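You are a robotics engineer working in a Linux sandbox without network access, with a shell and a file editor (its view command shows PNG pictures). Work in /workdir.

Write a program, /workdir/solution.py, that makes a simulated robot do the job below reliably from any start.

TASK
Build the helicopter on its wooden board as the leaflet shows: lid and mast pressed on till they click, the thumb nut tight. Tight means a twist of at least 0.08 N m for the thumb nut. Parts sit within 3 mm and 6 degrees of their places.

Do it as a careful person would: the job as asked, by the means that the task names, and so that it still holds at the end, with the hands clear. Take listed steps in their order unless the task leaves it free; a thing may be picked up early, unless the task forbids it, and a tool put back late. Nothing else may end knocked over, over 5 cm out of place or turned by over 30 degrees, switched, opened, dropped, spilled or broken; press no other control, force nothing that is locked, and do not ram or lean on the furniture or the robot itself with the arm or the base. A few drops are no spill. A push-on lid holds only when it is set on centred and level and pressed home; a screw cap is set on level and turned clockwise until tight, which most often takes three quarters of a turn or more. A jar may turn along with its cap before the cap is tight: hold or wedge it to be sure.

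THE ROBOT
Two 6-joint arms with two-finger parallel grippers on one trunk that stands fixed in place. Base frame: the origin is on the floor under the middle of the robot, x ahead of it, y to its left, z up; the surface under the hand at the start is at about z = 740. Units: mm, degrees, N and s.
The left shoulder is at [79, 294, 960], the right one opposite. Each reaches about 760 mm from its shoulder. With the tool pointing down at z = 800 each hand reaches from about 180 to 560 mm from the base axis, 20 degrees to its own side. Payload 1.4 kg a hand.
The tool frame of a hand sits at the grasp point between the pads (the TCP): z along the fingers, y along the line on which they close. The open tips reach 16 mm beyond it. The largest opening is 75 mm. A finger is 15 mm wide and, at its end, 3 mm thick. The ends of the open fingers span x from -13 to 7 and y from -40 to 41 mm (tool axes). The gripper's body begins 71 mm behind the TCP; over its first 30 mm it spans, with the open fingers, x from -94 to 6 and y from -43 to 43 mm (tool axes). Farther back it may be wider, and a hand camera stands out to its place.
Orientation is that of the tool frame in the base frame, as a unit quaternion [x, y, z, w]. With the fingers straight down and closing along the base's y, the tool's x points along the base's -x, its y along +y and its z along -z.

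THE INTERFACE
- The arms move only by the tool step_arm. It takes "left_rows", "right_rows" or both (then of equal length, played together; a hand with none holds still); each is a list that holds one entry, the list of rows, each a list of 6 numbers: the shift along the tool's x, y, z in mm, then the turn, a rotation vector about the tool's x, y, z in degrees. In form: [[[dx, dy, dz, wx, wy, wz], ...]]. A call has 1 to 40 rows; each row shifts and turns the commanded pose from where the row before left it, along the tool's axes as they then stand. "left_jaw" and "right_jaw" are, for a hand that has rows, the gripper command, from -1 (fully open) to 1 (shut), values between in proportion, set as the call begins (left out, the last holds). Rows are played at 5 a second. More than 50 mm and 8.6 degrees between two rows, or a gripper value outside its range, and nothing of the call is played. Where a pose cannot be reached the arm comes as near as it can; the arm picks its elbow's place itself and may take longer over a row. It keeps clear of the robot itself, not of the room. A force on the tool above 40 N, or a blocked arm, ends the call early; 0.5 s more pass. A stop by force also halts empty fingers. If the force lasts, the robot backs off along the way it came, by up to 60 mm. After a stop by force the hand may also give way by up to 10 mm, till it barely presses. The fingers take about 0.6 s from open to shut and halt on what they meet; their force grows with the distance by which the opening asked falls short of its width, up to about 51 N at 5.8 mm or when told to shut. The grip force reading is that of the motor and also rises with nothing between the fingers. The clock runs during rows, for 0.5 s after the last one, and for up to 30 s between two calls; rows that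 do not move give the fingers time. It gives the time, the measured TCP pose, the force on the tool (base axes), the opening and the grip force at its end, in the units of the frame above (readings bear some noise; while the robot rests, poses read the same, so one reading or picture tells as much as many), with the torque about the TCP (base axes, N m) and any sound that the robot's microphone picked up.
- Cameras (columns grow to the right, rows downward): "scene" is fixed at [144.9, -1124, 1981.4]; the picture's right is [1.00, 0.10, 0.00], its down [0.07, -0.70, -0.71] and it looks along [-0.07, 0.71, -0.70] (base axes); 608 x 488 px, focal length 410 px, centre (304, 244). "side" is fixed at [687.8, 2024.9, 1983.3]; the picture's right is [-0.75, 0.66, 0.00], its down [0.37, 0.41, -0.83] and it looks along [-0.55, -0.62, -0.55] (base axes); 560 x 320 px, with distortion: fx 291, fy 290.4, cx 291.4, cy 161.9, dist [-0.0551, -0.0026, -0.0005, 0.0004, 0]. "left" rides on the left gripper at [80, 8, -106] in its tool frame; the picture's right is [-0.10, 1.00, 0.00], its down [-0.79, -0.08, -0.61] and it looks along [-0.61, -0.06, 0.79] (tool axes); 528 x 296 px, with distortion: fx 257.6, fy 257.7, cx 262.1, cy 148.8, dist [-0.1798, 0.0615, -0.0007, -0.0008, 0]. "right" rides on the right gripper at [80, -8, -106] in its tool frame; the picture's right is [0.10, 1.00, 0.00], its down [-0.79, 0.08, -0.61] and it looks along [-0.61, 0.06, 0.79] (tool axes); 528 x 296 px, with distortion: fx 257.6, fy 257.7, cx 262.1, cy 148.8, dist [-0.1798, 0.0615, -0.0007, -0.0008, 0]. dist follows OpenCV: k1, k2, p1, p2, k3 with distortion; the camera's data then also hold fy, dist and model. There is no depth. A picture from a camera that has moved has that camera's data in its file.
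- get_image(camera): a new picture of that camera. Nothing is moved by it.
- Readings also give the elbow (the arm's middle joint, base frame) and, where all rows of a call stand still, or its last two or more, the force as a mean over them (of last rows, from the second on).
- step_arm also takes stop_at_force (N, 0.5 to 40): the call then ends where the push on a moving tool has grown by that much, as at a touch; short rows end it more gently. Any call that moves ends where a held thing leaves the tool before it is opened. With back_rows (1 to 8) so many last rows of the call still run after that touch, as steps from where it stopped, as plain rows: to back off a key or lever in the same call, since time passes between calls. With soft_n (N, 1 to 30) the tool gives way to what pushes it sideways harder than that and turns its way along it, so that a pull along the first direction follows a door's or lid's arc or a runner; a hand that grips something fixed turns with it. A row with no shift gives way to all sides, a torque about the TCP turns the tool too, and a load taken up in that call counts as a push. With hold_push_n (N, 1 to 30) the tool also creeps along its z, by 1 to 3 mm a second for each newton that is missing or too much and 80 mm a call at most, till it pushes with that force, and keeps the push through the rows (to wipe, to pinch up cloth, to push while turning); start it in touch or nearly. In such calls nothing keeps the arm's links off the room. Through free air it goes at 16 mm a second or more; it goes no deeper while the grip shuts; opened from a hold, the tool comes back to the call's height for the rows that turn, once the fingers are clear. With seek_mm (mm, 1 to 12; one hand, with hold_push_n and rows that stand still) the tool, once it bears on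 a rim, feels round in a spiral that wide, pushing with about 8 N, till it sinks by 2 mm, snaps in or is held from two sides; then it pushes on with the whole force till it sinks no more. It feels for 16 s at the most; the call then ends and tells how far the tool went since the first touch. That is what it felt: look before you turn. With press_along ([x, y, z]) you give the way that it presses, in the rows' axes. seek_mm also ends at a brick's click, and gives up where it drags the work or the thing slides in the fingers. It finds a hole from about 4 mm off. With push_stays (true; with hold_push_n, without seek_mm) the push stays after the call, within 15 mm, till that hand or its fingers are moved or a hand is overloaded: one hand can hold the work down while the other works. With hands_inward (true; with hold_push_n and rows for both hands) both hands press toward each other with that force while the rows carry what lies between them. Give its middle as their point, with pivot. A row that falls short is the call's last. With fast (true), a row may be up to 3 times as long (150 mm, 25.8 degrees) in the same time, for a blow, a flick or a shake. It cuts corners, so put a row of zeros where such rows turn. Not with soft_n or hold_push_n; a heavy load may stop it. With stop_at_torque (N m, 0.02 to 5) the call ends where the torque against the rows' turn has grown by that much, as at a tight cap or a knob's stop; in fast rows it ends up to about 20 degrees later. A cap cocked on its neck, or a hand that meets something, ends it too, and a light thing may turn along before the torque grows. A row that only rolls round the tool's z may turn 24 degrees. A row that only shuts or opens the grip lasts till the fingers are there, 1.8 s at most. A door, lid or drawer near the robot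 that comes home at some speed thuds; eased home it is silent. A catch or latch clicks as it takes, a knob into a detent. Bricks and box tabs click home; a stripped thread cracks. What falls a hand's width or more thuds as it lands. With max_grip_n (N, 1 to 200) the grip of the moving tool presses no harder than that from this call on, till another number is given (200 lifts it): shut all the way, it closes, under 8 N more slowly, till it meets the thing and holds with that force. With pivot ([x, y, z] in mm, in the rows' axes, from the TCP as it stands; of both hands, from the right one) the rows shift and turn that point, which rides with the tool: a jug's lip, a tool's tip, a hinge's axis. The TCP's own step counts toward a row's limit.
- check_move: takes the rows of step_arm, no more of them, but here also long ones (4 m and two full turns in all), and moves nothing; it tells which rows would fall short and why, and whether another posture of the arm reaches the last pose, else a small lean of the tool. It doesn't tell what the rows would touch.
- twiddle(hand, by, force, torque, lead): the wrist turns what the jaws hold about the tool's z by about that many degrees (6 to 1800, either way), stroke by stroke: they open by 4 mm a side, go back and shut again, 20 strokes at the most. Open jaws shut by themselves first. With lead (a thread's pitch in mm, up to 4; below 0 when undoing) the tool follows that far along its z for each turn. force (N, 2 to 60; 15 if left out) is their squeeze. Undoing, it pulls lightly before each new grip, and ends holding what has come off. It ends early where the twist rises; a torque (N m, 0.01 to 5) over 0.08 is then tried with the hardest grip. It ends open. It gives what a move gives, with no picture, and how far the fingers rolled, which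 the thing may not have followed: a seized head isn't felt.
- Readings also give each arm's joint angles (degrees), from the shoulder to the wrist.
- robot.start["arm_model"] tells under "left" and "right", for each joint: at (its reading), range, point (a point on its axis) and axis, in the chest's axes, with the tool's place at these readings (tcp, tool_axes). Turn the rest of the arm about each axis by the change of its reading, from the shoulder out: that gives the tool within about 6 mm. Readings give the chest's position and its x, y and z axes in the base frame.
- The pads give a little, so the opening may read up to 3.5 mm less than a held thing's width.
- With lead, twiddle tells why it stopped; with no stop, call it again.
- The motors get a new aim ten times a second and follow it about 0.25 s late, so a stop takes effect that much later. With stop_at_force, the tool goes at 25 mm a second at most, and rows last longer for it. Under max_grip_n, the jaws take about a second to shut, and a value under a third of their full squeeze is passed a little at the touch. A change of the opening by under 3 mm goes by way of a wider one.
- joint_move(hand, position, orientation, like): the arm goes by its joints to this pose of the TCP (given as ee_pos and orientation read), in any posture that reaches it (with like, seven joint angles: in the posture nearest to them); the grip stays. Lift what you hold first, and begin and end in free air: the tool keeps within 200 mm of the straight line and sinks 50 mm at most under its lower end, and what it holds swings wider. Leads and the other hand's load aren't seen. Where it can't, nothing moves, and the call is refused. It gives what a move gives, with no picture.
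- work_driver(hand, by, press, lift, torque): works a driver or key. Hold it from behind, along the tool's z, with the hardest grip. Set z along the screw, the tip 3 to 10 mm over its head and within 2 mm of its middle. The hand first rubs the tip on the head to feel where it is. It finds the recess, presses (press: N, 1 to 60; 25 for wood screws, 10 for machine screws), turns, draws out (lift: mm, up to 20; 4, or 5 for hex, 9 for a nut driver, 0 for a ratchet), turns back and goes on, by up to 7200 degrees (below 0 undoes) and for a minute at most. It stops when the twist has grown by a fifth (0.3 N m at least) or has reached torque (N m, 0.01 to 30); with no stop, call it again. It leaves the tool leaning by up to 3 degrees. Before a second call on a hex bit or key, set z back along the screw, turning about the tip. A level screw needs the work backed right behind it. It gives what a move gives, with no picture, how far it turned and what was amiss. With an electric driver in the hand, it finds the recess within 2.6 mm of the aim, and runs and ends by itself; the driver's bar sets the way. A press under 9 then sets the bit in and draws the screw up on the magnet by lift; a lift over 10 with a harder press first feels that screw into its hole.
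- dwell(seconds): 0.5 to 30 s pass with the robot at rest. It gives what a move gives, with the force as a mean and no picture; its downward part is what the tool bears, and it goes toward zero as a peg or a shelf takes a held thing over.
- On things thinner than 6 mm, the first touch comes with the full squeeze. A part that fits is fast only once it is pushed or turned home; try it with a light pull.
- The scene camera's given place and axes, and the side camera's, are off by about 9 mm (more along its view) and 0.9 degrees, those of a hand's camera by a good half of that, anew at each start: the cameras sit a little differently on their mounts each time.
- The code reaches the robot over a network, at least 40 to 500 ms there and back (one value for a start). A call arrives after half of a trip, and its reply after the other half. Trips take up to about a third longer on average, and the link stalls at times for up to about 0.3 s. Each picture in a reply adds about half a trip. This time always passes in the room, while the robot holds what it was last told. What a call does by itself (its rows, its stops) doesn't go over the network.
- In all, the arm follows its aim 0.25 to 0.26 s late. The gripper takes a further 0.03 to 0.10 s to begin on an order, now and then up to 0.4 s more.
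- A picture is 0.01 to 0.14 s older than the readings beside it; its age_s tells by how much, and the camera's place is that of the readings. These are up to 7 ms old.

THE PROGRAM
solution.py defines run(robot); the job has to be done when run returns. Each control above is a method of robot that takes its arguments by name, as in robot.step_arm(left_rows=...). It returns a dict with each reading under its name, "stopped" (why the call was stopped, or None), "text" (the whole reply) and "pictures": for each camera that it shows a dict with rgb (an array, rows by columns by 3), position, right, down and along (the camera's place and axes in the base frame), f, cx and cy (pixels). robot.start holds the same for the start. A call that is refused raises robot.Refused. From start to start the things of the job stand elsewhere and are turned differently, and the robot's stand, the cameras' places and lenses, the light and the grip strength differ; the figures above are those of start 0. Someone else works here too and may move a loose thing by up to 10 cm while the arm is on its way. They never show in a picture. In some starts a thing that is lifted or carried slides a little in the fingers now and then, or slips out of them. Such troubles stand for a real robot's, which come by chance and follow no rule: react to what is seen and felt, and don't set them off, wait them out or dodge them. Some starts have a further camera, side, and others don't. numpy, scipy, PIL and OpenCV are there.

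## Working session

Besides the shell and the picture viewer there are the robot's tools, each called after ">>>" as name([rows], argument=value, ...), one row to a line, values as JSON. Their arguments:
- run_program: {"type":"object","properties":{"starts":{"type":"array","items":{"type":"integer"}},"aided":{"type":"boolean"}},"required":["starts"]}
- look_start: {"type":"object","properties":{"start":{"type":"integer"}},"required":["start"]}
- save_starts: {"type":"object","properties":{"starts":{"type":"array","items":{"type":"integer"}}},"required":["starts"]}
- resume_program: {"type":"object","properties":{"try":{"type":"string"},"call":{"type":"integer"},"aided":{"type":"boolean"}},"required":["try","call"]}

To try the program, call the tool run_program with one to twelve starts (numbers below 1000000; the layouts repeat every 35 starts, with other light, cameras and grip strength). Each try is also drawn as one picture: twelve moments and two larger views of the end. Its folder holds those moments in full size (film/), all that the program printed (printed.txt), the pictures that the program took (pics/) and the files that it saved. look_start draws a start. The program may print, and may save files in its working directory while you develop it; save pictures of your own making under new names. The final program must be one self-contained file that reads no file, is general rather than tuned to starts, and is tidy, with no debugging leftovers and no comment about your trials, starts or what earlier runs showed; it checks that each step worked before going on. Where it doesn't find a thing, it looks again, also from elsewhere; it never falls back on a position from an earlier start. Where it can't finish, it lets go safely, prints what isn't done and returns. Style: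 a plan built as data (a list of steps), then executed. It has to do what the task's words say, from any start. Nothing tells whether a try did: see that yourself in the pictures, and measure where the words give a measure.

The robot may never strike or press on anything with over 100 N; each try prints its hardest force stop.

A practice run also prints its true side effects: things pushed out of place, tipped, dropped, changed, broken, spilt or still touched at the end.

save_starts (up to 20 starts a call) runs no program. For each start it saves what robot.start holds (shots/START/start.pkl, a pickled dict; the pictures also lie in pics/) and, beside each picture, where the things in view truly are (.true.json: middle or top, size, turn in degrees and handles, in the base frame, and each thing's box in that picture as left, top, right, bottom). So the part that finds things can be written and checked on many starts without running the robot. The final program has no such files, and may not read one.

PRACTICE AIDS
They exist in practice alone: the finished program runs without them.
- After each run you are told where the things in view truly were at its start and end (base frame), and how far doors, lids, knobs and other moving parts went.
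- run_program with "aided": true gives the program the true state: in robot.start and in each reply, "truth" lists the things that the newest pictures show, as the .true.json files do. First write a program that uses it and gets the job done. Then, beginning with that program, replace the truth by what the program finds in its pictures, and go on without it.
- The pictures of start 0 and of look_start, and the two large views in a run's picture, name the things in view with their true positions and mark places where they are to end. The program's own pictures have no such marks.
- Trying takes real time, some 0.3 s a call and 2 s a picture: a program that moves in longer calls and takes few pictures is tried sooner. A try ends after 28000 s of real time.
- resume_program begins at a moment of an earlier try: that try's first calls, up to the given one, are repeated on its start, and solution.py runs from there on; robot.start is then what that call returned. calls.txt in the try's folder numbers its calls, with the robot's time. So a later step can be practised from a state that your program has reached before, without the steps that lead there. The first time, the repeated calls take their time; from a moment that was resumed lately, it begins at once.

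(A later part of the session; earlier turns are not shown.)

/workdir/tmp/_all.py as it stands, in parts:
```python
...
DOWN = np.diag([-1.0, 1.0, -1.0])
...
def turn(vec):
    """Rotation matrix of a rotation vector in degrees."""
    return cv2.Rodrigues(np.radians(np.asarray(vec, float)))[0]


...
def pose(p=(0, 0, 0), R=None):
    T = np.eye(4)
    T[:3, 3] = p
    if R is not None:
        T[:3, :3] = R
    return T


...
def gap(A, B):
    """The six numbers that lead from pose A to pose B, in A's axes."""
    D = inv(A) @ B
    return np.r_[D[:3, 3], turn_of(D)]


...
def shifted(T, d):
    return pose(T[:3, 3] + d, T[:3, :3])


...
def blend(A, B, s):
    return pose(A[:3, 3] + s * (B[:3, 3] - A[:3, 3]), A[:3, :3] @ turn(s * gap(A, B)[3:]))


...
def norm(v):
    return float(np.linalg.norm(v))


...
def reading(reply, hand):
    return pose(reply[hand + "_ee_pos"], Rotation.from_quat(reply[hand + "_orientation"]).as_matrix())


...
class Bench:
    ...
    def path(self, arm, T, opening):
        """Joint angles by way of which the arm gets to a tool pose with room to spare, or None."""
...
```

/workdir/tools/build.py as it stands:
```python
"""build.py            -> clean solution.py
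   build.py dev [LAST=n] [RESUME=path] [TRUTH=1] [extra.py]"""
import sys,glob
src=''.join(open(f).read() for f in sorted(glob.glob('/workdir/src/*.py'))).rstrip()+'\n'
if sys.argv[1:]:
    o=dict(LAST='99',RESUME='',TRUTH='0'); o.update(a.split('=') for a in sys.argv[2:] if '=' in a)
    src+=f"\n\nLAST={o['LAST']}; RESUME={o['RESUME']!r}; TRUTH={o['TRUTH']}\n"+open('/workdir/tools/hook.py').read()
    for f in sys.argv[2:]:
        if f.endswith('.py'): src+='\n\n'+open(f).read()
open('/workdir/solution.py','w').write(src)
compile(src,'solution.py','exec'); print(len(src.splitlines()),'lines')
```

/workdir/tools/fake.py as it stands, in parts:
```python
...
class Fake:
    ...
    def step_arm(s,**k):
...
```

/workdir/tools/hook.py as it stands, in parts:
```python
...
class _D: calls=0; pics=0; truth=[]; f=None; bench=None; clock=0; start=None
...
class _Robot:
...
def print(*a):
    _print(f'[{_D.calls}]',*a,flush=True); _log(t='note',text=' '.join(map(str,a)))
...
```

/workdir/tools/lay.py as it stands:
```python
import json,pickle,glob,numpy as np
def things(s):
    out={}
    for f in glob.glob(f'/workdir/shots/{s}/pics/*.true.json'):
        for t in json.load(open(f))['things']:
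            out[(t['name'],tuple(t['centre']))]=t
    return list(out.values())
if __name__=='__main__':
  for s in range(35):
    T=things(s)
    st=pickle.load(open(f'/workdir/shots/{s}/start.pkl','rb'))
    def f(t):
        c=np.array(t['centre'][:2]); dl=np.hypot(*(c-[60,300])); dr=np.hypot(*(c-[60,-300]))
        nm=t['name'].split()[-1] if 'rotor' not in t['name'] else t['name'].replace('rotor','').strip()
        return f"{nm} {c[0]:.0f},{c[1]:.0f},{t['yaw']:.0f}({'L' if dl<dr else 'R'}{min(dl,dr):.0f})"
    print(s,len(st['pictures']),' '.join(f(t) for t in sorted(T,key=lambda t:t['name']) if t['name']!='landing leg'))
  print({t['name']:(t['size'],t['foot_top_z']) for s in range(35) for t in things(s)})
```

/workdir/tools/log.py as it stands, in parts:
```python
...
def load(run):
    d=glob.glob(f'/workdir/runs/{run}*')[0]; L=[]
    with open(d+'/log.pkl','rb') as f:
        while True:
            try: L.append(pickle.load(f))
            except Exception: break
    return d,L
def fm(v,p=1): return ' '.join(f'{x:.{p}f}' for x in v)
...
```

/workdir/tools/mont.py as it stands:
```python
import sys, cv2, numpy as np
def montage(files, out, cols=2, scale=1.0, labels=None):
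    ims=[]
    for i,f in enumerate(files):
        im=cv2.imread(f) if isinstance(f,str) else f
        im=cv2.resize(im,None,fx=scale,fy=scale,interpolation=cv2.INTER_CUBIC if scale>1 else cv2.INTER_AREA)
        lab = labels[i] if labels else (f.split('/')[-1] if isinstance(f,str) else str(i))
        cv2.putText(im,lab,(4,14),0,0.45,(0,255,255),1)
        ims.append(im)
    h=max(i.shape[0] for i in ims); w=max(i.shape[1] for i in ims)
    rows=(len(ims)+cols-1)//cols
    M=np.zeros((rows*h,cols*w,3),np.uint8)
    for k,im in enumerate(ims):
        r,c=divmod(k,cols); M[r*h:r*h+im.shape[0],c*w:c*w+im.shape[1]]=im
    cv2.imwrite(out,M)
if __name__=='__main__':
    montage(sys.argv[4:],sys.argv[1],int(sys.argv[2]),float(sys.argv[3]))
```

```bash
cd /workdir; export OMP_NUM_THREADS=1 OPENBLAS_NUM_THREADS=1; cat tmp/jr.py; cat tmp/jr2.py; python - <<'E'
import sys; sys.path.insert(0,'tools')
from log import *
d,L=load('008_start29')
C=[e for e in L if e['t']=='call']
for e in C[60:62]: print(e['r']['text']); print(e['r'].keys())
print(set(e['r']['text'].split('\n')[0][:150] for e in C))
E
```

```text
import sys; sys.path.insert(0,'tools')
from log import *
d,L=load(sys.argv[1]); h=sys.argv[2]
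C=[e for e in L if e['t']=='call' and h+'_rows' in e['k']]
ch=Chain(pickle.load(open(d+'/state0.pkl','rb'))['start'],h)
aim=np.array([e['aims'][h] for e in C]); q=np.array([(np.array(e['r'][h+'_joint angles'])[JOINTS]+ch.inverse(reading(e['r'],h)))/2 for e in C])
E=q-aim; dA=np.diff(aim,axis=0); dQ=np.diff(q,axis=0); n=np.array([len(e['k'][h+'_rows'][0]) for e in C])[1:]
W=500;H=330
ims=[]
for mode in (0,1,2):
  for j in (0,1,2,3):
    im=np.full((H,400,3),255,np.uint8); R=1.5
    cv2.line(im,(200,0),(200,H),(200,200,200)); cv2.line(im,(0,H//2),(400,H//2),(200,200,200)); 
    for g in (-1,-.5,.5,1): cv2.line(im,(0,int(H/2-g/R*H/2)),(400,int(H/2-g/R*H/2)),(235,235,235)); cv2.line(im,(int(200+g/R*200),0),(int(200+g/R*200),H),(235,235,235))
    for k in range(1,len(dA)):
        x=dA[k,j] if mode<2 else dA[k,j]-E[k,j]; y=(dQ[k,j],E[k+1,j],dQ[k,j])[mode]
        col=(0,0,255) if dA[k-1,j]>0 else (255,0,0)
        if n[k]>2: col=(0,160,0)
        cv2.circle(im,(int(200+np.clip(x,-R,R)/R*195),int(H/2-np.clip(y,-R,R)/R*H/2)),1,col,-1)
    cv2.putText(im,f"J{j+1} "+('dq vs dcmd','err vs dcmd','dq vs (cmd-q0)')[mode],(5,30),0,.5,(0,0,0)); ims.append(im)
montage(ims,'tmp/m.png',4)
import sys; sys.path.insert(0,'tools')
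from log import *
d,L=load(sys.argv[1]); h=sys.argv[2]
C=[e for e in L if e['t']=='call' and h+'_rows' in e['k']]
ch=Chain(pickle.load(open(d+'/state0.pkl','rb'))['start'],h)
for a,b in zip(C,C[1:]):
    if int(sys.argv[3])<=b['call']<=int(sys.argv[4]):
        A,B=reading(a['r'],h),reading(b['r'],h); rows=np.array(b['k'][h+'_rows'][0]); s=rows.sum(0)
        qa,qb=(np.array(e['r'][h+'_joint angles'])[JOINTS] for e in (a,b))
        print(b['call'],len(rows),f"dt{b['clock']-a['clock']:.1f}",'sent',fm(A[:3,:3]@s[:3]),'|',fm(A[:3,:3]@s[3:],2),' got',fm(B[:3,3]-A[:3,3]),'|',fm(A[:3,:3]@gap(A,B)[3:],1),' dqc',fm((b['aims'][h]-a['aims'][h])[:4],2),' dq',fm((qb-qa)[:4]),'F',fm(b['r'][h+'_ft_force']))
print(C[60]['r']['text'][:600])
clock: 121.8
left_ee_pos: [515.9, 29.4, 822.1]
left_orientation: [0.705, 0.673, -0.151, 0.164]
left_ft_force: [5.6, -2.4, -1.8]
left_moment: [-0.02, 0.02, -0.04]
left_gripper_width: 45.2
left_grasp_force: 53.8
left_joint angles: [27.8, 58.3, 0.0, 53.6, 55.0, 67.7, -62.3]
left_elbow: [275.8, 185.9, 1099.2]
right_ee_pos: [379.5, 41.2, 855.4]
right_orientation: [0.052, 0.888, 0.032, 0.456]
right_ft_force: [-1.0, -0.1, 0.4]
right_moment: [-0.01, -0.01, -0.03]
right_gripper_width: 75.0
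right_grasp_force: 0.1
right_joint angles: [57.9, 28.1, 0.0, 111.1, 3.6, 133.2, 49.4]
right_elbow: [137.0, -178.0, 1192.9]
left joints allow a turn about the tool's z of: [50.0, -180.0]
chest position: [0.1, 0.0, 959.8]
chest axes: [[1.0, 0.0, 0.0], [0.0, 1.0, 0.0], [0.0, 0.0, 1.0]]
dict_keys(['stopped', 'text', 'clock', 'left_ee_pos', 'left_orientation', 'left_ft_force', 'left_moment', 'left_gripper_width', 'left_grasp_force', 'left_joint angles', 'left_elbow', 'right_ee_pos', 'right_orientation', 'right_ft_force', 'right_moment', 'right_gripper_width', 'right_grasp_force', 'right_joint angles', 'right_elbow', "left joints allow a turn about the tool's z of", 'chest position', 'chest axes'])
clock: 124.1
left_ee_pos: [518.8, 27.3, 823.1]
left_orientation: [0.706, 0.672, -0.149, 0.169]
left_ft_force: [0.0, -0.5, 0.1]
left_moment: [-0.03, 0.01, 0.01]
left_gripper_width: 45.2
left_grasp_force: 53.8
left_joint angles: [27.8, 58.7, 0.0, 52.6, 55.0, 67.7, -62.3]
left_elbow: [277.0, 184.8, 1097.0]
right_ee_pos: [379.5, 41.2, 855.3]
right_orientation: [0.052, 0.888, 0.032, 0.456]
right_ft_force: [0.0, 0.0, 0.2]
right_moment: [-0.05, -0.02, 0.02]
right_gripper_width: 75.0
right_grasp_force: 0.0
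right_joint angles: [57.9, 28.1, 0.0, 111.1, 3.6, 133.2, 49.4]
right_elbow: [137.0, -178.0, 1192.9]
left joints allow a turn about the tool's z of: [50.0, -180.0]
chest position: [0.1, 0.0, 959.8]
chest axes: [[1.0, 0.0, 0.0], [0.0, 1.0, 0.0], [0.0, 0.0, 1.0]]
dict_keys(['stopped', 'text', 'clock', 'left_ee_pos', 'left_orientation', 'left_ft_force', 'left_moment', 'left_gripper_width', 'left_grasp_force', 'left_joint angles', 'left_elbow', 'right_ee_pos', 'right_orientation', 'right_ft_force', 'right_moment', 'right_gripper_width', 'right_grasp_force', 'right_joint angles', 'right_elbow', "left joints allow a turn about the tool's z of", 'chest position', 'chest axes'])
{'clock: 517.2', 'clock: 36.6', 'clock: 644.0', 'clock: 643.1', 'clock: 581.2', 'clock: 152.2', 'clock: 969.0', 'clock: 1018.9', 'clock: 510.7', 'clock: 697.5', 'clock: 910.7', 'clock: 727.6', 'clock: 208.6', 'clock: 714.3', 'clock: 290.6', 'clock: 717.2', 'clock: 430.3', 'clock: 820.6', 'clock: 392.1', 'clock: 1021.0', 'clock: 162.3', 'clock: 286.1', 'clock: 567.7', 'clock: 124.1', 'clock: 818.2', 'clock: 943.0', 'clock: 833.8', 'clock: 54.8', 'clock: 252.4', 'clock: 1057.6', 'clock: 1081.5', 'clock: 965.3', 'clock: 619.7', 'clock: 358.4', 'clock: 700.3', 'clock: 366.9', 'clock: 254.9', 'clock: 367.8', 'clock: 331.1', 'clock: 427.6', 'clock: 869.8', 'clock: 408.8', 'clock: 140.7', 'clock: 1041.8', 'clock: 603.1', 'clock: 1072.5', 'clock: 617.0', 'clock: 612.4', 'clock: 1122.4', 'clock: 297.4', 'clock: 296.4', 'clock: 410.7', 'clock: 864.1', 'clock: 683.4', 'clock: 749.6', 'clock: 10.1', 'clock: 500.3', 'clock: 571.9', 'clock: 395.6', 'clock: 694.8', 'clock: 508.8', 'clock: 64.8', 'clock: 130.8', 'clock: 457.1', 'clock: 779.2', 'clock: 316.0', 'clock: 969.9', 'clock: 108.9', 'clock: 802.6', 'clock: 616.0',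 'clock: 405.1', 'clock: 1117.7', 'clock: 73.3', 'clock: 856.8', 'clock: 682.4', 'clock: 170.8', 'clock: 621.5', 'clock: 514.3', 'clock: 767.3', 'clock: 720.7', 'clock: 515.2', 'clock: 906.9', 'clock: 698.4', 'clock: 159.6', 'clock: 506.8', 'clock: 692.9', 'clock: 701.3', 'clock: 964.4', 'clock: 1007.6', 'clock: 470.4', 'clock: 1120.5', 'clock: 344.0', 'clock: 157.7', 'clock: 615.1', 'clock: 989.2', 'clock: 25.2', 'clock: 182.8', 'clock: 560.3', 'clock: 1106.8', 'clock: 229.4', 'clock: 438.6', 'clock: 529.1', 'clock: 419.2', 'clock: 679.7', 'clock: 320.9', 'clock: 777.3', 'clock: 828.9', 'clock: 218.9', 'clock: 432.2', 'clock: 640.2', 'clock: 880.8', 'clock: 1082.5', 'clock: 1098.3', 'clock: 1101.0', 'clock: 333.0', 'clock: 402.2', 'clock: 172.1', 'clock: 920.6', 'clock: 827.9', 'clock: 60.0', 'clock: 407.7', 'clock: 758.8', 'clock: 399.4', 'clock: 999.5', 'clock: 49.4', 'clock: 819.1', 'clock: 905.2', 'clock: 451.8', 'clock: 494.6', 'clock: 1126.1', 'clock: 355.9', 'clock: 636.4', 'clock: 1066.8', 'clock: 722.9', 'clock: 570.9', 'clock: 539.0', 'clock: 314.1', 'clock: 817.1', 'clock: 844.7', 'clock: 1006.0', 'clock: 455.3', 'clock: 299.1', 'clock: 386.6', 'clock: 1085.4', 'clock: 591.3', 'clock: 317.9', 'clock: 504.9', 'clock: 165.2', 'clock: 339.5', 'clock: 278.6', 'clock: 173.7', 'clock: 381.7', 'clock: 538.0', 'clock: 773.8', 'clock: 878.9', 'clock: 435.0', 'clock: 871.5', 'clock: 908.8', 'clock: 1054.1', 'clock: 911.6', 'clock: 478.0', 'clock: 1116.1', 'clock: 110.6', 'clock: 923.5', 'clock: 477.0', 'clock: 872.4', 'clock: 942.1', 'clock: 1070.3', 'clock: 706.9', 'clock: 575.6', 'clock: 952.4', 'clock: 656.4', 'clock: 444.1', 'clock: 713.4', 'clock: 645.0', 'clock: 745.8', 'clock: 855.1', 'clock: 364.3', 'clock: 816.2', 'clock: 549.1', 'clock: 657.3', 'clock: 434.1',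 'clock: 503.2', 'clock: 375.2', 'clock: 648.7', 'clock: 866.0', 'clock: 1046.6', 'clock: 732.1', 'clock: 826.4', 'clock: 406.8', 'clock: 688.3', 'clock: 684.3', 'clock: 114.3', 'clock: 660.2', 'clock: 710.7', 'clock: 757.7', 'clock: 1040.8', 'clock: 1008.5', 'clock: 335.6', 'clock: 902.4', 'clock: 652.7', 'clock: 248.3', 'clock: 593.9', 'clock: 958.8', 'clock: 794.8', 'clock: 1036.3', 'clock: 778.2', 'clock: 936.6', 'clock: 77.7', 'clock: 1059.5', 'clock: 416.3', 'clock: 550.0', 'clock: 755.9', 'clock: 216.4', 'clock: 541.6', 'clock: 724.8', 'clock: 734.1', 'clock: 993.0', 'clock: 954.1', 'clock: 553.9', 'clock: 653.7', 'clock: 227.5', 'clock: 423.8', 'clock: 582.1', 'clock: 436.7', 'clock: 554.8', 'clock: 661.1', 'clock: 916.1', 'clock: 956.0', 'clock: 440.6', 'clock: 1055.7', 'clock: 389.3', 'clock: 150.3', 'clock: 842.8', 'clock: 583.1', 'clock: 715.3', 'clock: 324.6', 'clock: 877.3', 'clock: 1092.7', 'clock: 1017.0', 'clock: 228.4', 'clock: 781.1', 'clock: 944.0', 'clock: 1133.5', 'clock: 919.0', 'clock: 647.8', 'clock: 148.4', 'clock: 924.4', 'clock: 805.8', 'clock: 849.4', 'clock: 360.4', 'clock: 1023.4', 'clock: 499.3', 'clock: 155.8', 'clock: 1065.8', 'clock: 1025.9', 'clock: 147.5', 'clock: 99.7', 'clock: 1003.1', 'clock: 356.8', 'clock: 15.7', 'clock: 967.2', 'clock: 998.5', 'clock: 129.9', 'clock: 835.4', 'clock: 379.1', 'clock: 895.0', 'clock: 1004.1', 'clock: 997.6', 'clock: 641.2', 'clock: 214.3', 'clock: 670.5', 'clock: 1044.7', 'clock: 459.2', 'clock: 309.4', 'clock: 847.5', 'clock: 913.2', 'clock: 1136.3', 'clock: 113.3', 'clock: 921.5', 'clock: 685.3', 'clock: 780.1', 'clock: 468.5', 'clock: 374.3', 'clock: 662.9', 'clock: 348.8', 'clock: 464.9', 'clock: 480.1', 'clock: 562.0', 'clock: 552.0', 'clock: 552.9', 'clock: 610.5', 'clock: 970.9', 'clock: 868.9',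 'clock: 884.4', 'clock: 1138.1', 'clock: 422.9', 'clock: 282.3', 'clock: 1075.0', 'clock: 566.7', 'clock: 307.5', 'clock: 466.6', 'clock: 935.7', 'clock: 136.0', 'clock: 857.7', 'clock: 1033.4', 'clock: 858.7', 'clock: 557.4', 'clock: 68.4', 'clock: 782.6', 'clock: 690.0', 'clock: 598.6', 'clock: 832.8', 'clock: 637.4', 'clock: 859.6', 'clock: 135.0', 'clock: 125.1', 'clock: 810.0', 'clock: 397.8', 'clock: 12.6', 'clock: 955.0', 'clock: 814.3', 'clock: 824.5', 'clock: 141.6', 'clock: 447.2', 'clock: 882.5', 'clock: 1078.8', 'clock: 746.7', 'clock: 439.6', 'clock: 973.6', 'clock: 425.7', 'clock: 702.3', 'clock: 709.8', 'clock: 769.8', 'clock: 1076.9', 'clock: 1105.9', 'clock: 388.3', 'clock: 39.6', 'clock: 1083.5', 'clock: 69.3', 'clock: 471.3', 'clock: 941.1', 'clock: 347.9', 'clock: 234.5', 'clock: 719.0', 'clock: 1015.1', 'clock: 766.3', 'clock: 986.5', 'clock: 1127.0', 'clock: 1038.2', 'clock: 638.3', 'clock: 983.0', 'clock: 573.8', 'clock: 587.5', 'clock: 1118.6', 'clock: 1130.0', 'clock: 1028.8', 'clock: 975.4', 'clock: 1031.7', 'clock: 301.9', 'clock: 691.0', 'clock: 611.5', 'clock: 1088.9', 'clock: 600.3', 'clock: 63.8', 'clock: 787.4', 'clock: 845.7', 'clock: 1086.3', 'clock: 242.3', 'clock: 926.2', 'clock: 1114.1', 'clock: 247.3', 'clock: 318.9', 'clock: 287.0', 'clock: 729.5', 'clock: 995.7', 'clock: 232.9', 'clock: 474.1', 'clock: 851.3', 'clock: 120.8', 'clock: 1090.8', 'clock: 693.8', 'clock: 156.8', 'clock: 763.5', 'clock: 293.7', 'clock: 562.9', 'clock: 807.9', 'clock: 442.3', 'clock: 509.7', 'clock: 351.4', 'clock: 1060.4', 'clock: 1129.0', 'clock: 1134.4', 'clock: 371.7', 'clock: 650.6', 'clock: 111.6', 'clock: 312.2', 'clock: 822.5', 'clock: 393.9', 'clock: 537.0', 'clock: 283.2', 'clock: 695.8', 'clock: 382.7', 'clock: 486.5', 'clock: 1089.9', 'clock: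 1112.4', 'clock: 317.0', 'clock: 547.4', 'clock: 785.5', 'clock: 580.2', 'clock: 95.9', 'clock: 345.9', 'clock: 892.9', 'clock: 1104.8', 'clock: 1139.9', 'clock: 404.1', 'clock: 918.0', 'clock: 70.3', 'clock: 1061.4', 'clock: 793.8', 'clock: 300.0', 'clock: 754.0', 'clock: 633.5', 'clock: 1123.4', 'clock: 93.9', 'clock: 493.6', 'clock: 424.8', 'clock: 564.8', 'clock: 945.0', 'clock: 158.7', 'clock: 143.5', 'clock: 1026.9', 'clock: 512.4', 'clock: 605.0', 'clock: 770.9', 'clock: 285.1', 'clock: 772.8', 'clock: 237.6', 'clock: 723.8', 'clock: 774.7', 'clock: 376.2', 'clock: 142.6', 'clock: 257.3', 'clock: 900.5', 'clock: 160.6', 'clock: 977.5', 'clock: 736.0', 'clock: 632.0', 'clock: 458.2', 'clock: 931.6', 'clock: 885.3', 'clock: 875.4', 'clock: 768.9', 'clock: 131.8', 'clock: 786.5', 'clock: 850.3', 'clock: 1130.9', 'clock: 276.7', 'clock: 253.3', 'clock: 784.6', 'clock: 922.5', 'clock: 169.8', 'clock: 469.4', 'clock: 625.8', 'clock: 739.4', 'clock: 1099.2', 'clock: 415.4', 'clock: 1068.5', 'clock: 308.5', 'clock: 874.4', 'clock: 153.2', 'clock: 476.0', 'clock: 184.2', 'clock: 891.0', 'clock: 634.5', 'clock: 385.6', 'clock: 667.7', 'clock: 1018.0', 'clock: 559.3', 'clock: 651.6', 'clock: 831.8', 'clock: 668.7', 'clock: 551.0', 'clock: 272.5', 'clock: 295.4', 'clock: 1050.2', 'clock: 151.3', 'clock: 879.9', 'clock: 463.9', 'clock: 118.9', 'clock: 907.9', 'clock: 1109.5', 'clock: 737.5', 'clock: 185.2', 'clock: 1079.9', 'clock: 966.3', 'clock: 705.0', 'clock: 1058.5', 'clock: 624.6', 'clock: 578.3', 'clock: 523.7', 'clock: 345.0', 'clock: 937.6', 'clock: 1102.9', 'clock: 664.9', 'clock: 798.9', 'clock: 699.4', 'clock: 876.4', 'clock: 1027.8', 'clock: 1034.3', 'clock: 1035.3', 'clock: 475.1', 'clock: 490.7', 'clock: 601.2', 'clock: 126.0', 'clock: 948.5', 'clock: 1029.7',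 'clock: 1110.5', 'clock: 250.5', 'clock: 666.8', 'clock: 1093.7', 'clock: 137.0', 'clock: 482.8', 'clock: 848.4', 'clock: 421.9', 'clock: 800.8', 'clock: 403.2', 'clock: 361.4', 'clock: 97.8', 'clock: 606.0', 'clock: 1045.6', 'clock: 658.3', 'clock: 175.2', 'clock: 501.2', 'clock: 320.0', 'clock: 409.7', 'clock: 867.9', 'clock: 280.6', 'clock: 46.3', 'clock: 524.8', 'clock: 671.4', 'clock: 932.6', 'clock: 75.8', 'clock: 433.1', 'clock: 310.4', 'clock: 127.0', 'clock: 236.0', 'clock: 896.0', 'clock: 251.4', 'clock: 222.8', 'clock: 332.1', 'clock: 542.6', 'clock: 691.9', 'clock: 502.2', 'clock: 391.2', 'clock: 725.7', 'clock: 595.8', 'clock: 52.3', 'clock: 1063.9', 'clock: 949.5', 'clock: 589.4', 'clock: 673.9', 'clock: 34.0', 'clock: 145.6', 'clock: 743.2', 'clock: 326.5', 'clock: 446.2', 'clock: 839.2', 'clock: 373.4', 'clock: 1135.4', 'clock: 117.0', 'clock: 1103.8', 'clock: 655.4', 'clock: 604.1', 'clock: 322.7', 'clock: 686.3', 'clock: 491.7', 'clock: 495.5', 'clock: 687.3', 'clock: 988.3', 'clock: 1074.0', 'clock: 545.5', 'clock: 894.0', 'clock: 225.0', 'clock: 1091.8', 'clock: 961.5', 'clock: 865.1', 'clock: 579.2', 'clock: 1051.2', 'clock: 762.5', 'clock: 1148.2', 'clock: 843.8', 'clock: 401.3', 'clock: 528.1', 'clock: 449.0', 'clock: 755.0', 'clock: 996.6', 'clock: 303.9', 'clock: 6.4', 'clock: 100.6', 'clock: 107.0', 'clock: 325.5', 'clock: 563.9', 'clock: 22.3', 'clock: 703.2', 'clock: 1030.7', 'clock: 959.8', 'clock: 597.7', 'clock: 1063.0', 'clock: 897.9', 'clock: 776.3', 'clock: 742.3', 'clock: 488.2', 'clock: 825.4', 'clock: 362.4', 'clock: 1111.4', 'clock: 420.2', 'clock: 149.4', 'clock: 353.9', 'clock: 519.9', 'clock: 1075.9', 'clock: 245.4', 'clock: 933.8', 'clock: 1125.1', 'clock: 520.8', 'clock: 888.8', 'clock: 1013.3', 'clock: 963.4', 'clock: 572.9',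 'clock: 939.2', 'clock: 588.4', 'clock: 30.5', 'clock: 167.9', 'clock: 412.6', 'clock: 368.8', 'clock: 956.9', 'clock: 166.9', 'clock: 1049.3', 'clock: 543.5', 'clock: 217.3', 'clock: 990.2', 'clock: 66.2', 'clock: 411.7', 'clock: 489.8', 'clock: 306.6', 'clock: 792.8', 'clock: 1000.5', 'clock: 1097.3', 'clock: 546.5', 'clock: 1012.4', 'clock: 801.7', 'clock: 350.5', 'clock: 1101.9', 'clock: 363.3', 'clock: 1121.5', 'clock: 479.1', 'clock: 304.8', 'clock: 101.6', 'clock: 505.9', 'clock: 665.8', 'clock: 797.9', 'clock: 1128.1', 'clock: 852.3', 'clock: 764.4', 'clock: 867.0', 'clock: 708.8', 'clock: 896.9', 'clock: 1077.8', 'clock: 137.9', 'clock: 1043.7', 'clock: 748.6', 'clock: 118.0', 'clock: 592.9', 'clock: 301.0', 'clock: 628.5', 'clock: 460.2', 'clock: 678.7', 'clock: 244.5', 'clock: 853.2', 'clock: 901.5', 'clock: 971.9', 'clock: 803.8', 'clock: 139.7', 'clock: 744.8', 'clock: 315.1', 'clock: 947.6', 'clock: 417.3', 'clock: 163.2', 'clock: 289.7', 'clock: 418.2', 'clock: 951.4', 'clock: 1096.3', 'clock: 340.4', 'clock: 292.6', 'clock: 302.9', 'clock: 84.7', 'clock: 343.1', 'clock: 705.9', 'clock: 72.3', 'clock: 672.4', 'clock: 168.8', 'clock: 806.7', 'clock: 854.2', 'clock: 414.4', 'clock: 837.3', 'clock: 914.2', 'clock: 663.9', 'clock: 1037.2', 'clock: 539.9', 'clock: 71.2', 'clock: 1142.1', 'clock: 518.1', 'clock: 74.2', 'clock: 498.4', 'clock: 584.0', 'clock: 513.3', 'clock: 740.4', 'clock: 336.6', 'clock: 1095.4', 'clock: 43.3', 'clock: 525.8', 'clock: 930.1', 'clock: 791.8', 'clock: 1056.6', 'clock: 1132.5', 'clock: 707.9', 'clock: 219.9', 'clock: 883.4', 'clock: 1048.3', 'clock: 712.4', 'clock: 586.5', 'clock: 353.0', 'clock: 752.1', 'clock: 19.2', 'clock: 1088.0', 'clock: 1016.1', 'clock: 1052.2', 'clock: 594.8', 'clock: 1084.4', 'clock: 750.5', 'clock: 676.8',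 'clock: 577.3', 'clock: 1150.5', 'clock: 60.9', 'clock: 565.8', 'clock: 1005.0', 'clock: 887.1', 'clock: 1108.6', 'clock: 731.2', 'clock: 461.2', 'clock: 585.6', 'clock: 957.9', 'clock: 531.0', 'clock: 189.4', 'clock: 733.1', 'clock: 753.0', 'clock: 226.5', 'clock: 962.4', 'clock: 104.2', 'clock: 154.9', 'clock: 735.0', 'clock: 840.2', 'clock: 437.7', 'clock: 472.3', 'clock: 747.7', 'clock: 899.5', 'clock: 220.8', 'clock: 2.7', 'clock: 328.4', 'clock: 677.8', 'clock: 790.9', 'clock: 812.7', 'clock: 903.4', 'clock: 991.1', 'clock: 108.0', 'clock: 277.7', 'clock: 815.2', 'clock: 119.9', 'clock: 609.5', 'clock: 390.2', 'clock: 771.8', 'clock: 836.3', 'clock: 384.7', 'clock: 249.3', 'clock: 492.6', 'clock: 861.5', 'clock: 608.6', 'clock: 536.1', 'clock: 1064.9', 'clock: 980.5', 'clock: 334.0', 'clock: 323.6', 'clock: 370.7', 'clock: 462.2', 'clock: 1119.6', 'clock: 659.2', 'clock: 105.1', 'clock: 507.8', 'clock: 558.4', 'clock: 284.2', 'clock: 121.8', 'clock: 521.8', 'clock: 341.4', 'clock: 569.9', 'clock: 1011.4', 'clock: 365.9', 'clock: 783.6', 'clock: 337.6', 'clock: 994.7', 'clock: 1143.0', 'clock: 596.7', 'clock: 530.1', 'clock: 96.8', 'clock: 203.2', 'clock: 765.4', 'clock: 841.1', 'clock: 979.1', 'clock: 378.1', 'clock: 992.1', 'clock: 264.3', 'clock: 128.0', 'clock: 726.7', 'clock: 400.3', 'clock: 481.9', 'clock: 830.8', 'clock: 788.4', 'clock: 1039.1', 'clock: 613.4', 'clock: 221.8', 'clock: 275.8', 'clock: 716.2', 'clock: 383.6', 'clock: 380.8', 'clock: 180.6', 'clock: 642.1', 'clock: 823.5', 'clock: 795.7', 'clock: 106.1', 'clock: 680.6', 'clock: 516.2', 'clock: 103.2', 'clock: 98.7', 'clock: 738.5', 'clock: 62.9', 'clock: 484.7', 'clock: 940.2', 'clock: 649.7', 'clock: 556.5', 'clock: 1042.8', 'clock: 904.3', 'clock: 590.3', 'clock: 467.5', 'clock: 891.9', 'clock: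 144.7', 'clock: 821.6', 'clock: 532.8', 'clock: 330.1', 'clock: 934.7', 'clock: 134.1', 'clock: 674.9', 'clock: 346.9', 'clock: 187.3', 'clock: 1019.9', 'clock: 761.0', 'clock: 1002.2', 'clock: 128.9', 'clock: 522.7', 'clock: 862.5', 'clock: 646.0', 'clock: 67.1', 'clock: 917.0', 'clock: 369.8', 'clock: 623.6', 'clock: 338.5', 'clock: 602.2', 'clock: 789.9', 'clock: 544.5', 'clock: 635.4', 'clock: 860.6', 'clock: 946.6', 'clock: 288.0', 'clock: 617.9', 'clock: 483.8', 'clock: 429.3', 'clock: 838.2', 'clock: 927.9', 'clock: 274.8', 'clock: 741.3', 'clock: 279.6', 'clock: 675.8', 'clock: 28.1', 'clock: 231.2', 'clock: 497.4', 'clock: 607.6', 'clock: 116.0', 'clock: 728.6', 'clock: 426.7', 'clock: 829.8', 'clock: 915.1', 'clock: 359.4', 'clock: 164.2', 'clock: 873.4', 'clock: 354.9', 'clock: 431.2', 'clock: 327.4', 'clock: 909.8', 'clock: 1025.0', 'clock: 799.8', 'clock: 950.4', 'clock: 534.5', 'clock: 377.1', 'clock: 1010.5', 'clock: 1053.1', 'clock: 1009.5', 'clock: 291.6'}
```

```bash
cd /workdir; ls old old/* | head -50; cat tools/dev.py tools/fake.py; ls runs/008_start29 runs/005_start0 runs/004_start0| head -60
```

```text
old/a_geom.py
old/b_shape.py
old/c_vision.py
old/d_parts.py
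old/dev.py
old/e_kin.py

old:
a_geom.py
b_shape.py
c_vision.py
d_parts.py
dev.py
e_kin.py
import sys,glob,pickle,json,os,time
sys.path.insert(0,'/workdir/tools')
_src=''.join(open(f).read() for f in sorted(glob.glob('/workdir/src/*.py')))
_f=f'/workdir/tmp/_all.py'
open(_f,'w').write(_src)
exec(compile(_src,_f,'exec'))
from mont import montage
from lay import things
np.set_printoptions(precision=2,suppress=True,linewidth=200)
def camT(p): return pose(p['position'],Rotation.from_matrix(np.c_[p['right'],p['down'],p['along']]).as_matrix())
def rd(r,h): return pose(r[h+'_ee_pos'],Rotation.from_quat(r[h+'_orientation']).as_matrix())
def start(s): return pickle.load(open(f'/workdir/shots/{s}/start.pkl','rb'))
def overlay(view,bodies,screens=(),scale=3,crop=None,gam=0.7,pad=15,size=None,dot=12):
    E=[Edges(view,s,T,[(a,b,-.15) for a,b in bodies if b is not T]+list(screens),most=700) for s,T in bodies]
    im=(255*(view.rgb[:,:,::-1]/255)**gam).astype(np.uint8)
    x0=y0=0
    if crop is True:
        uv=np.vstack([e.uv for e in E[:1]])
        if len(uv)==0: uv=np.array([[0,0],[500,290]])
        lo=np.maximum(uv.min(0)-pad,0).astype(int); hi=np.minimum(uv.max(0)+pad,view.size).astype(int); crop=(*lo,*hi)
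    if crop: x0,y0,x1,y1=crop; im=im[y0:y1,x0:x1]
    if size: scale=min(size[0]/im.shape[1],size[1]/im.shape[0])
    im=cv2.resize(im,None,fx=scale,fy=scale,interpolation=cv2.INTER_CUBIC)
    cols=[(0,0,255),(0,255,0),(255,0,255),(255,255,0),(0,255,255),(255,0,0)]
    for k,e in enumerate(E):
        for u,v in (e.uv-(x0,y0)+0.5)*scale-0.5: cv2.circle(im,(int(u*16),int(v*16)),dot,cols[k%6],-1,cv2.LINE_AA,4)
    return im
"""Kinematic dry run of the planner on the saved layouts."""
import sys; sys.path.insert(0,'/workdir/tools')
import dev
from dev import *
LAY=pickle.load(open('/workdir/tmp/lay.pkl','rb'))
class Fake:
    def __init__(s,st):
        s.start=st; s.T={h:reading(st,h) for h in('left','right')}; s.w={h:75. for h in s.T}; s.calls=0; s.rows=0; s.pics=0; s.hold={}
    def step_arm(s,**k):
        s.calls+=1; r={'stopped':None,'sound':'click'}
        for h in s.T:
            for row in k.get(h+'_rows',[[]])[0]:
                assert norm(row[:3])<=50 and norm(row[3:])<=8.6,row
                s.T[h]=s.T[h]@step_of(np.array(row)); s.rows+=1
            if h+'_jaw' in k: s.w[h]=max((1-k[h+'_jaw'])*37.5,s.hold.get(h,0) if k[h+'_jaw']>0.99 else 0)
            r.update({h+'_ee_pos':s.T[h][:3,3],h+'_orientation':Rotation.from_matrix(s.T[h][:3,:3]).as_quat(),h+'_gripper_width':s.w[h],h+'_ft_force':[0,0,0]})
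        return r
def look(self,arm,*w): arm.robot.pics+=1; return [True]*len(w)
dev.Bench.look=look
_take=dev.take
def take(bench,hold,thing):
    hold.arm.robot.hold[hold.arm.hand]=hold.width; _take(bench,hold,thing)
dev.take=take
_nm=dev.next_move
def nm(bench,thing,step,goal):
    t=time.time(); hold,place=_nm(bench,thing,step,goal)
    held=bench.holding(thing) is hold.arm
    tilt=180-tilt_of(thing.T@hold.grasp) if not bench.holding(thing) else 180-tilt_of(goal@hold.grasp)
    if not held or place is not None:
        print(f"{hold.arm.hand[0].upper()}{hold.cost:.1f}t{tilt:.0f}"+(f"d{hold.drop}" if hold.drop else '')+(f"@{apply(hold.grasp,PAD)[2]:.0f}" if thing.name=='leg' or 'rotor' in thing.name else '')+('>relay' if place is not None else '')+(f"[{time.time()-t:.0f}s]" if time.time()-t>5 else ''),end=' ',flush=True)
    return hold,place
dev.next_move=nm
def setup(s):
    r=Fake(start(s)); b=Bench(r)
    for n,T in LAY[s]:
        t=next(t for t in b.things if t.name==n and not t.known); t.lies_at(T,1,1)
    b.footprints=np.array([t.T[:2,3] for t in b.things])
    for a in b.arms: b.park(a)
    return r,b
if __name__=='__main__':
  for s in map(int,sys.argv[1:]):
    t0=time.time(); r,b=setup(s); print(f'\n#{s} board',b.board.T[:2,3],end=' ')
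    for step in PLAN:
        print('|',step.part[:4],end=' ')
        try:
            for k in range(8):
                if dev.build(b,step): break
            else: raise Trouble('loop')
        except Trouble as e:
            print('FAIL',e,end=' ')
            spare=[t for t in b.things if t.name==step.part and not t.built]; t=next((t for t in spare if b.holding(t)),spare[0])
            for a in b.arms:
                a.load=None; q=a.tool.readings_for(a.home); a.aim=q; r.T[a.hand]=a.chain.forward(q); a.tool.read(q)
            t.put(next(x for x in b.things if x.name==step.base),step.at,np.zeros(6)+.1); t.built=t.known=True
    print(f'calls {r.calls} rows {r.rows} pics {r.pics} cpu {time.time()-t0:.0f}')
runs/004_start0:
calls.txt
film
film.png
pics
printed.txt
solution.py

runs/005_start0:
calls.txt
film
film.png
log.pkl
pics
printed.txt
solution.py

runs/008_start29:
calls.txt
film
film.png
log.pkl
pics
printed.txt
solution.py
state0.pkl
state1.pkl
state2.pkl
```

```bash
cd /workdir; export OMP_NUM_THREADS=1 OPENBLAS_NUM_THREADS=1; sed -i '$d' tmp/jr2.py; python tmp/jr2.py 008_start29 left 66 125 | cut -c1-175
```

```text
68 2 dt1.6 sent -1.6 0.1 -4.6 | 0.56 0.43 -0.25  got -2.4 0.8 -4.3 | 0.5 0.5 -0.0  dqc 0.16 0.69 -0.39 0.41  dq 0.2 0.3 0.2 0.1 F -4.3 3.7 -0.3
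69 2 dt1.0 sent 0.0 0.2 -0.3 | -0.03 0.00 -0.09  got 0.1 0.0 0.1 | -0.1 -0.1 0.0  dqc -0.04 -0.00 0.07 -0.04  dq 0.0 0.0 0.0 0.0 F -4.1 1.9 -0.2
70 2 dt0.9 sent -0.1 0.2 -0.4 | 0.03 0.05 -0.10  got 0.1 0.3 -0.4 | 0.1 0.0 -0.3  dqc -0.02 0.09 -0.09 0.12  dq -0.1 0.1 -0.1 0.1 F -4.6 1.9 -1.1
71 2 dt1.0 sent -0.1 0.0 -0.1 | -0.03 0.05 0.14  got -0.1 0.2 -0.2 | 0.1 -0.0 0.2  dqc -0.01 -0.04 0.10 -0.09  dq 0.0 0.0 0.1 0.0 F -0.1 0.6 0.4
72 2 dt0.9 sent -0.0 -0.1 0.1 | -0.08 0.08 0.02  got 0.9 0.2 -0.8 | 0.0 0.3 0.0  dqc -0.02 0.05 -0.09 0.07  dq 0.0 0.6 -1.1 0.7 F -5.1 1.6 -0.2
73 2 dt1.0 sent -0.7 -0.3 0.6 | -0.10 -0.17 0.02  got -1.5 -0.7 -2.1 | -0.3 -0.1 -0.1  dqc 0.06 -0.47 0.78 -0.54  dq 0.1 -0.4 1.4 -1.1 F -3.0 2.6 -0.3
74 2 dt0.9 sent 0.4 0.2 2.1 | 0.10 -0.10 0.13  got 0.8 0.3 2.8 | 0.0 0.0 0.0  dqc 0.01 -0.10 -0.30 0.31  dq -0.1 -0.1 -0.6 0.6 F -0.7 -0.6 -1.8
77 2 dt1.7 sent 0.7 -1.0 1.0 | -0.03 -0.11 0.01  got 0.7 -0.8 1.3 | 0.1 -0.1 0.1  dqc 0.07 0.16 -0.51 0.21  dq 0.0 0.1 -0.5 0.2 F -3.8 2.6 -0.3
78 2 dt1.0 sent -0.6 0.8 -0.3 | -0.05 -0.00 0.05  got -0.6 1.0 -0.4 | 0.0 0.0 0.0  dqc -0.06 -0.33 0.71 -0.41  dq 0.0 -0.1 0.2 0.0 F 3.8 -0.9 -1.0
81 2 dt1.7 sent 0.3 -1.3 -0.6 | 0.20 -0.24 -0.10  got -1.5 -0.9 -1.5 | 0.4 0.0 -0.2  dqc 0.20 0.17 -0.20 -0.11  dq 0.2 0.0 0.4 -0.2 F 3.8 -2.6 -0.6
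82 2 dt1.0 sent 0.7 0.5 0.8 | -0.17 -0.11 0.08  got 1.1 0.4 0.9 | -0.1 -0.1 0.0  dqc -0.12 -0.17 0.18 -0.18  dq -0.1 0.0 -0.2 0.1 F -0.6 0.5 -1.3
85 2 dt1.7 sent 0.5 -1.5 -0.1 | -0.04 -0.29 -0.15  got 0.4 -1.4 0.5 | -0.1 -0.3 -0.0  dqc 0.15 0.05 -0.05 -0.26  dq 0.1 0.0 0.0 -0.3 F -1.3 1.5 -1.4
86 2 dt1.0 sent -0.5 0.8 -0.4 | 0.03 0.06 -0.01  got 0.0 -0.1 -0.7 | 0.0 0.0 0.0  dqc -0.06 -0.14 0.35 -0.11  dq 0.0 0.0 0.2 -0.2 F 3.7 -1.0 -0.9
87 2 dt1.0 sent -0.5 0.9 0.1 | 0.03 0.06 -0.01  got -0.7 1.2 -0.9 | 0.1 0.2 0.0  dqc -0.06 -0.18 0.30 -0.03  dq 0.0 -0.2 0.5 -0.1 F 4.9 -2.2 -0.4
88 2 dt0.9 sent 0.0 0.0 0.7 | -0.07 -0.06 -0.03  got 0.0 0.0 0.1 | 0.0 0.0 0.0  dqc -0.02 -0.14 0.11 -0.04  dq 0.0 0.0 0.0 0.0 F 3.3 -3.1 -0.9
89 2 dt1.0 sent 0.0 0.0 0.7 | -0.07 -0.06 -0.03  got 0.5 0.4 0.3 | -0.2 0.0 -0.0  dqc -0.02 -0.13 0.11 -0.05  dq -0.1 0.0 -0.1 0.0 F 1.1 -0.2 -1.9
90 2 dt0.9 sent -0.3 -0.2 0.5 | 0.04 -0.06 -0.03  got 0.0 -0.2 1.2 | -0.0 -0.2 0.0  dqc 0.05 -0.13 0.13 -0.05  dq 0.0 -0.2 0.0 0.0 F 4.0 -1.3 -2.1
91 2 dt1.0 sent -0.3 -0.1 -0.4 | 0.04 0.05 -0.05  got -1.2 0.3 -0.2 | 0.0 0.2 -0.0  dqc 0.02 0.04 -0.01 0.03  dq 0.1 -0.2 0.5 -0.1 F 5.6 -2.4 -1.8
94 5 dt2.3 sent 1.8 -1.5 -2.5 | -0.16 -0.02 -0.10  got 2.9 -2.1 1.0 | -0.2 -0.6 -0.0  dqc 0.01 0.79 -0.91 0.05  dq 0.0 0.4 -1.0 0.0 F 0.0 -0.5 0.1
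95 2 dt1.0 sent 0.1 0.1 4.2 | 0.01 -0.00 0.03  got -0.5 1.4 0.7 | 0.1 0.3 0.0  dqc -0.01 -0.19 -0.62 0.80  dq -0.1 -0.2 0.1 0.3 F 5.1 -2.4 -0.2
96 2 dt0.9 sent -1.0 0.4 -1.8 | 0.07 0.29 0.17  got -0.6 -1.0 1.7 | 0.0 -0.0 -0.1  dqc -0.01 0.06 0.28 -0.12  dq 0.1 -0.1 0.0 0.1 F -3.0 2.5 -0.4
97 2 dt1.0 sent -0.3 1.1 -2.5 | 0.03 0.21 0.17  got -1.1 1.5 -2.9 | 0.1 0.1 0.1  dqc -0.11 0.11 0.33 -0.27  dq 0.0 0.0 0.6 -0.4 F 1.9 -0.9 0.7
98 2 dt1.0 sent 0.5 -0.0 -0.4 | -0.02 0.14 0.08  got 0.0 0.0 0.0 | 0.0 0.2 -0.0  dqc -0.05 0.31 -0.49 0.27  dq 0.0 0.0 0.0 0.0 F 1.1 0.5 0.2
99 2 dt0.9 sent 0.5 -0.0 -0.4 | -0.02 0.02 0.10  got 1.7 -0.4 -0.8 | -0.0 0.1 0.3  dqc -0.03 0.16 -0.20 0.02  dq -0.2 0.7 -1.1 0.6 F -4.2 2.3 -1.3
100 2 dt1.0 sent -0.7 0.3 0.1 | -0.02 -0.03 -0.12  got -1.6 1.0 -2.8 | 0.1 0.1 -0.0  dqc 0.00 -0.26 0.48 -0.20  dq 0.0 -0.5 1.5 -1.0 F 4.9 -1.8 -1.7
101 2 dt0.9 sent 0.4 -0.4 2.1 | -0.08 -0.08 -0.10  got 0.9 -0.1 2.1 | -0.2 -0.2 0.0  dqc 0.00 -0.02 -0.43 0.37  dq 0.0 0.1 -0.5 0.3 F -0.4 -0.1 -2.0
102 2 dt1.0 sent -0.2 -0.4 0.6 | 0.03 0.03 -0.13  got -0.3 -1.0 0.3 | 0.1 0.0 -0.2  dqc 0.05 0.06 -0.27 0.28  dq 0.1 -0.1 0.0 0.0 F 0.7 -0.5 -1.4
105 5 dt2.3 sent 0.6 -0.2 -2.5 | -0.04 0.27 -0.25  got 2.3 -0.4 1.3 | -0.1 0.2 -0.2  dqc -0.07 0.74 -0.85 0.45  dq -0.1 1.2 -2.7 1.8 F 2.6 -2.0 0.6
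106 2 dt0.9 sent -0.0 -0.1 5.1 | 0.01 -0.02 0.03  got -0.4 -0.4 2.9 | 0.2 0.2 -0.0  dqc 0.01 -0.24 -0.71 0.92  dq 0.1 0.0 -0.6 0.8 F -2.4 1.5 -1.6
107 2 dt1.0 sent -2.0 1.4 -3.3 | -0.21 -0.17 0.21  got -3.4 2.3 -4.8 | 0.2 0.2 0.1  dqc -0.06 -1.11 2.94 -2.15  dq -0.1 -0.9 2.7 -1.6 F 5.5 -3.0 0.3
108 2 dt1.0 sent 1.1 -0.6 1.0 | -0.26 -0.26 0.06  got 1.3 -1.3 1.8 | -0.5 -0.5 -0.1  dqc -0.03 -0.13 0.08 -0.32  dq 0.0 -0.3 0.4 -0.7 F 7.1 -3.7 -1.4
109 2 dt0.9 sent 0.2 0.3 -0.2 | 0.09 0.10 0.16  got -0.1 0.0 -0.3 | 0.0 0.0 0.0  dqc -0.02 0.16 -0.27 0.19  dq 0.0 0.0 0.0 0.0 F 5.4 -2.5 -1.2
112 2 dt1.8 sent 1.0 -0.1 -0.2 | 0.29 -0.12 -0.00  got 1.9 0.1 1.8 | -0.2 -0.3 0.2  dqc 0.05 0.37 -0.70 0.36  dq -0.1 0.1 -0.5 0.1 F -2.5 1.6 -1.6
113 2 dt1.0 sent -1.1 0.7 -1.5 | 0.29 0.20 -0.07  got -0.5 0.2 -0.5 | 0.2 0.3 -0.1  dqc 0.04 0.09 0.11 0.14  dq 0.1 0.2 -0.2 0.4 F -5.6 2.4 -1.0
114 2 dt0.9 sent -0.7 0.5 -1.1 | 0.18 -0.02 -0.02  got -2.3 0.8 -2.9 | 0.1 0.4 -0.0  dqc 0.04 -0.17 0.55 -0.31  dq 0.0 -0.1 0.7 -0.2 F 3.3 -0.7 -0.4
115 2 dt1.0 sent 0.9 -0.1 0.9 | 0.10 -0.31 -0.01  got 0.6 -0.2 1.2 | 0.5 -0.3 -0.0  dqc 0.04 -0.09 -0.04 -0.09  dq 0.1 0.0 -0.3 0.1 F 4.1 -1.5 -0.5
116 2 dt0.9 sent 0.4 -0.0 0.1 | -0.24 -0.07 -0.02  got 0.2 0.6 -1.7 | -0.1 -0.1 0.0  dqc -0.08 -0.10 0.22 -0.26  dq -0.1 -0.1 0.5 -0.5 F 5.7 -2.8 -1.7
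117 2 dt1.2 sent 0.3 -0.5 1.3 | -0.18 -0.01 -0.03  got 1.4 -0.1 2.2 | -0.3 -0.2 0.1  dqc -0.02 -0.03 -0.20 0.14  dq 0.0 -0.1 -0.3 0.1 F 5.8 -3.2 -0.6
118 2 dt0.9 sent -0.7 -0.4 -0.3 | 0.00 0.14 -0.12  got -1.2 0.2 -0.5 | 0.1 0.1 -0.1  dqc 0.06 0.06 -0.06 0.14  dq 0.0 -0.1 0.4 -0.1 F 6.1 -2.5 -0.9
121 2 dt1.9 sent 0.7 -1.6 0.2 | 0.09 -0.09 -0.18  got 1.7 -3.0 3.2 | -0.1 -0.4 -0.1  dqc 0.15 0.44 -0.89 0.43  dq 0.2 0.2 -1.0 0.3 F -6.7 3.2 -1.3
122 2 dt0.9 sent -1.2 1.4 -2.1 | 0.11 0.33 -0.01  got -1.6 2.4 -3.8 | 0.1 0.6 0.1  dqc -0.10 0.02 0.40 -0.04  dq -0.2 0.0 0.8 -0.2 F 2.7 -0.9 -0.7
123 2 dt1.0 sent -0.1 -0.3 0.5 | 0.03 -0.09 -0.09  got -0.2 0.2 -0.1 | -0.0 -0.0 -0.1  dqc 0.06 -0.07 0.00 0.02  dq 0.0 -0.1 0.0 0.0 F 2.6 -1.9 -1.0
124 2 dt0.9 sent 0.1 -0.5 0.6 | 0.05 -0.08 -0.04  got 1.3 -1.6 2.6 | 0.1 -0.1 -0.1  dqc 0.07 -0.00 -0.14 0.09  dq 0.1 0.4 -1.1 0.7 F -5.4 1.9 -0.6
125 2 dt1.0 sent -0.9 0.6 -1.2 | -0.01 0.00 0.07  got -0.2 0.7 -0.8 | 0.0 0.0 0.0  dqc -0.02 -0.32 0.89 -0.59  dq 0.0 0.0 0.0 0.0 F -0.5 -0.2 0.6
```

```bash
cd /workdir; cat > tmp/exp1.py <<'E'
def run(robot):
    _D.f=open('log.pkl','wb'); R=_Robot(robot,robot.start)
    H=('left','right'); cmd={h:reading(robot.start,h) for h in H}; out=[]
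    def go(tag,goals,n,rest=0,**k):
        rows={}
        for h in H:
            P=[blend(cmd[h],goals[h],i/n) for i in range(n+1)]
            rows[h+'_rows']=[[gap(a,b).tolist() for a,b in zip(P,P[1:])]+[[0.0]*6]*rest]; cmd[h]=goals[h]
        r=R.step_arm(**rows,**k); out.append((tag,n,rest,r['clock'],{h:(cmd[h],reading(r,h),r[h+'_ft_force'],r[h+'_joint angles']) for h in H},r['stopped']))
    def dw(s):
        r=R.dwell(seconds=s); out.append(('dwell',0,s,r['clock'],{h:(cmd[h],reading(r,h),r[h+'_ft_force'],r[h+'_joint angles']) for h in H},r['stopped']))
    def by(tag,d,n=1,rest=0,**k): go(tag,{h:shifted(cmd[h],np.array(d,float)) for h in H},n,rest,**k)
    go('move',{'left':pose((600,300,930),turn((0,-25,0))@DOWN),'right':pose((430,-300,900),DOWN)},12,0)
    for i in range(3): dw(0.5)
    dw(3)
    for i in range(3): by('zero',(0,0,0))
    for d in ((0,0,-3),(0,0,3),(3,0,0),(-3,0,0),(0,3,0),(0,-3,0)):
        by('step',d); dw(.5); by('zero',(0,0,0)); by('zero',(0,0,0),1,9)
    for d in ((0,0,-3),(0,0,3),(3,0,0),(-3,0,0),(0,3,0),(0,-3,0))*2: by('rest',d,1,9)
    for d in ((0,0,-3),(0,0,3),(3,0,0),(-3,0,0),(0,3,0),(0,-3,0))*2: by('tiny',d,15,0)
    for d in ((0,0,-.5),(0,0,.5),(.5,0,0),(-.5,0,0)):
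        for i in range(8): by('half',d)
    for d in ((0,0,-20),(0,0,20),(20,0,0),(-20,0,0),(0,20,0),(0,-20,0))*2: by('big',d,2,0)
    for d in ((0,0,-20),(0,0,20),(20,0,0),(-20,0,0),(0,20,0),(0,-20,0))*2: by('bigslow',d,10,0)
    pickle.dump(out,open('exp.pkl','wb'))
E
python tools/build.py dev tmp/exp1.py
cat > tmp/expshow.py <<'E'
import sys; sys.path.insert(0,'tools')
from log import *
out=pickle.load(open(glob.glob(f'runs/{sys.argv[1]}*')[0]+'/exp.pkl','rb')); prev=None
a,b=(int(x) for x in sys.argv[2:4])
for i,(tag,n,rest,t,D,st) in enumerate(out):
    s=f'{i:3d} {tag:7s}{n:2d}+{rest}'
    if prev is not None:
        s+=' sent '+fm(D['left'][0][:3,3]-prev['left'][0][:3,3])
        for h in D:
            c,r,F,q=D[h]; s+=f' | got {fm(r[:3,3]-prev[h][1][:3,3]):15s} err {fm(r[:3,3]-c[:3,3]):15s} {norm(gap(c,r)[3:]):.1f}d F {fm(F,0):9s}'
    prev=D
    if a<=i<b: print(s,st or '')
E
```

```text
1632 lines
```

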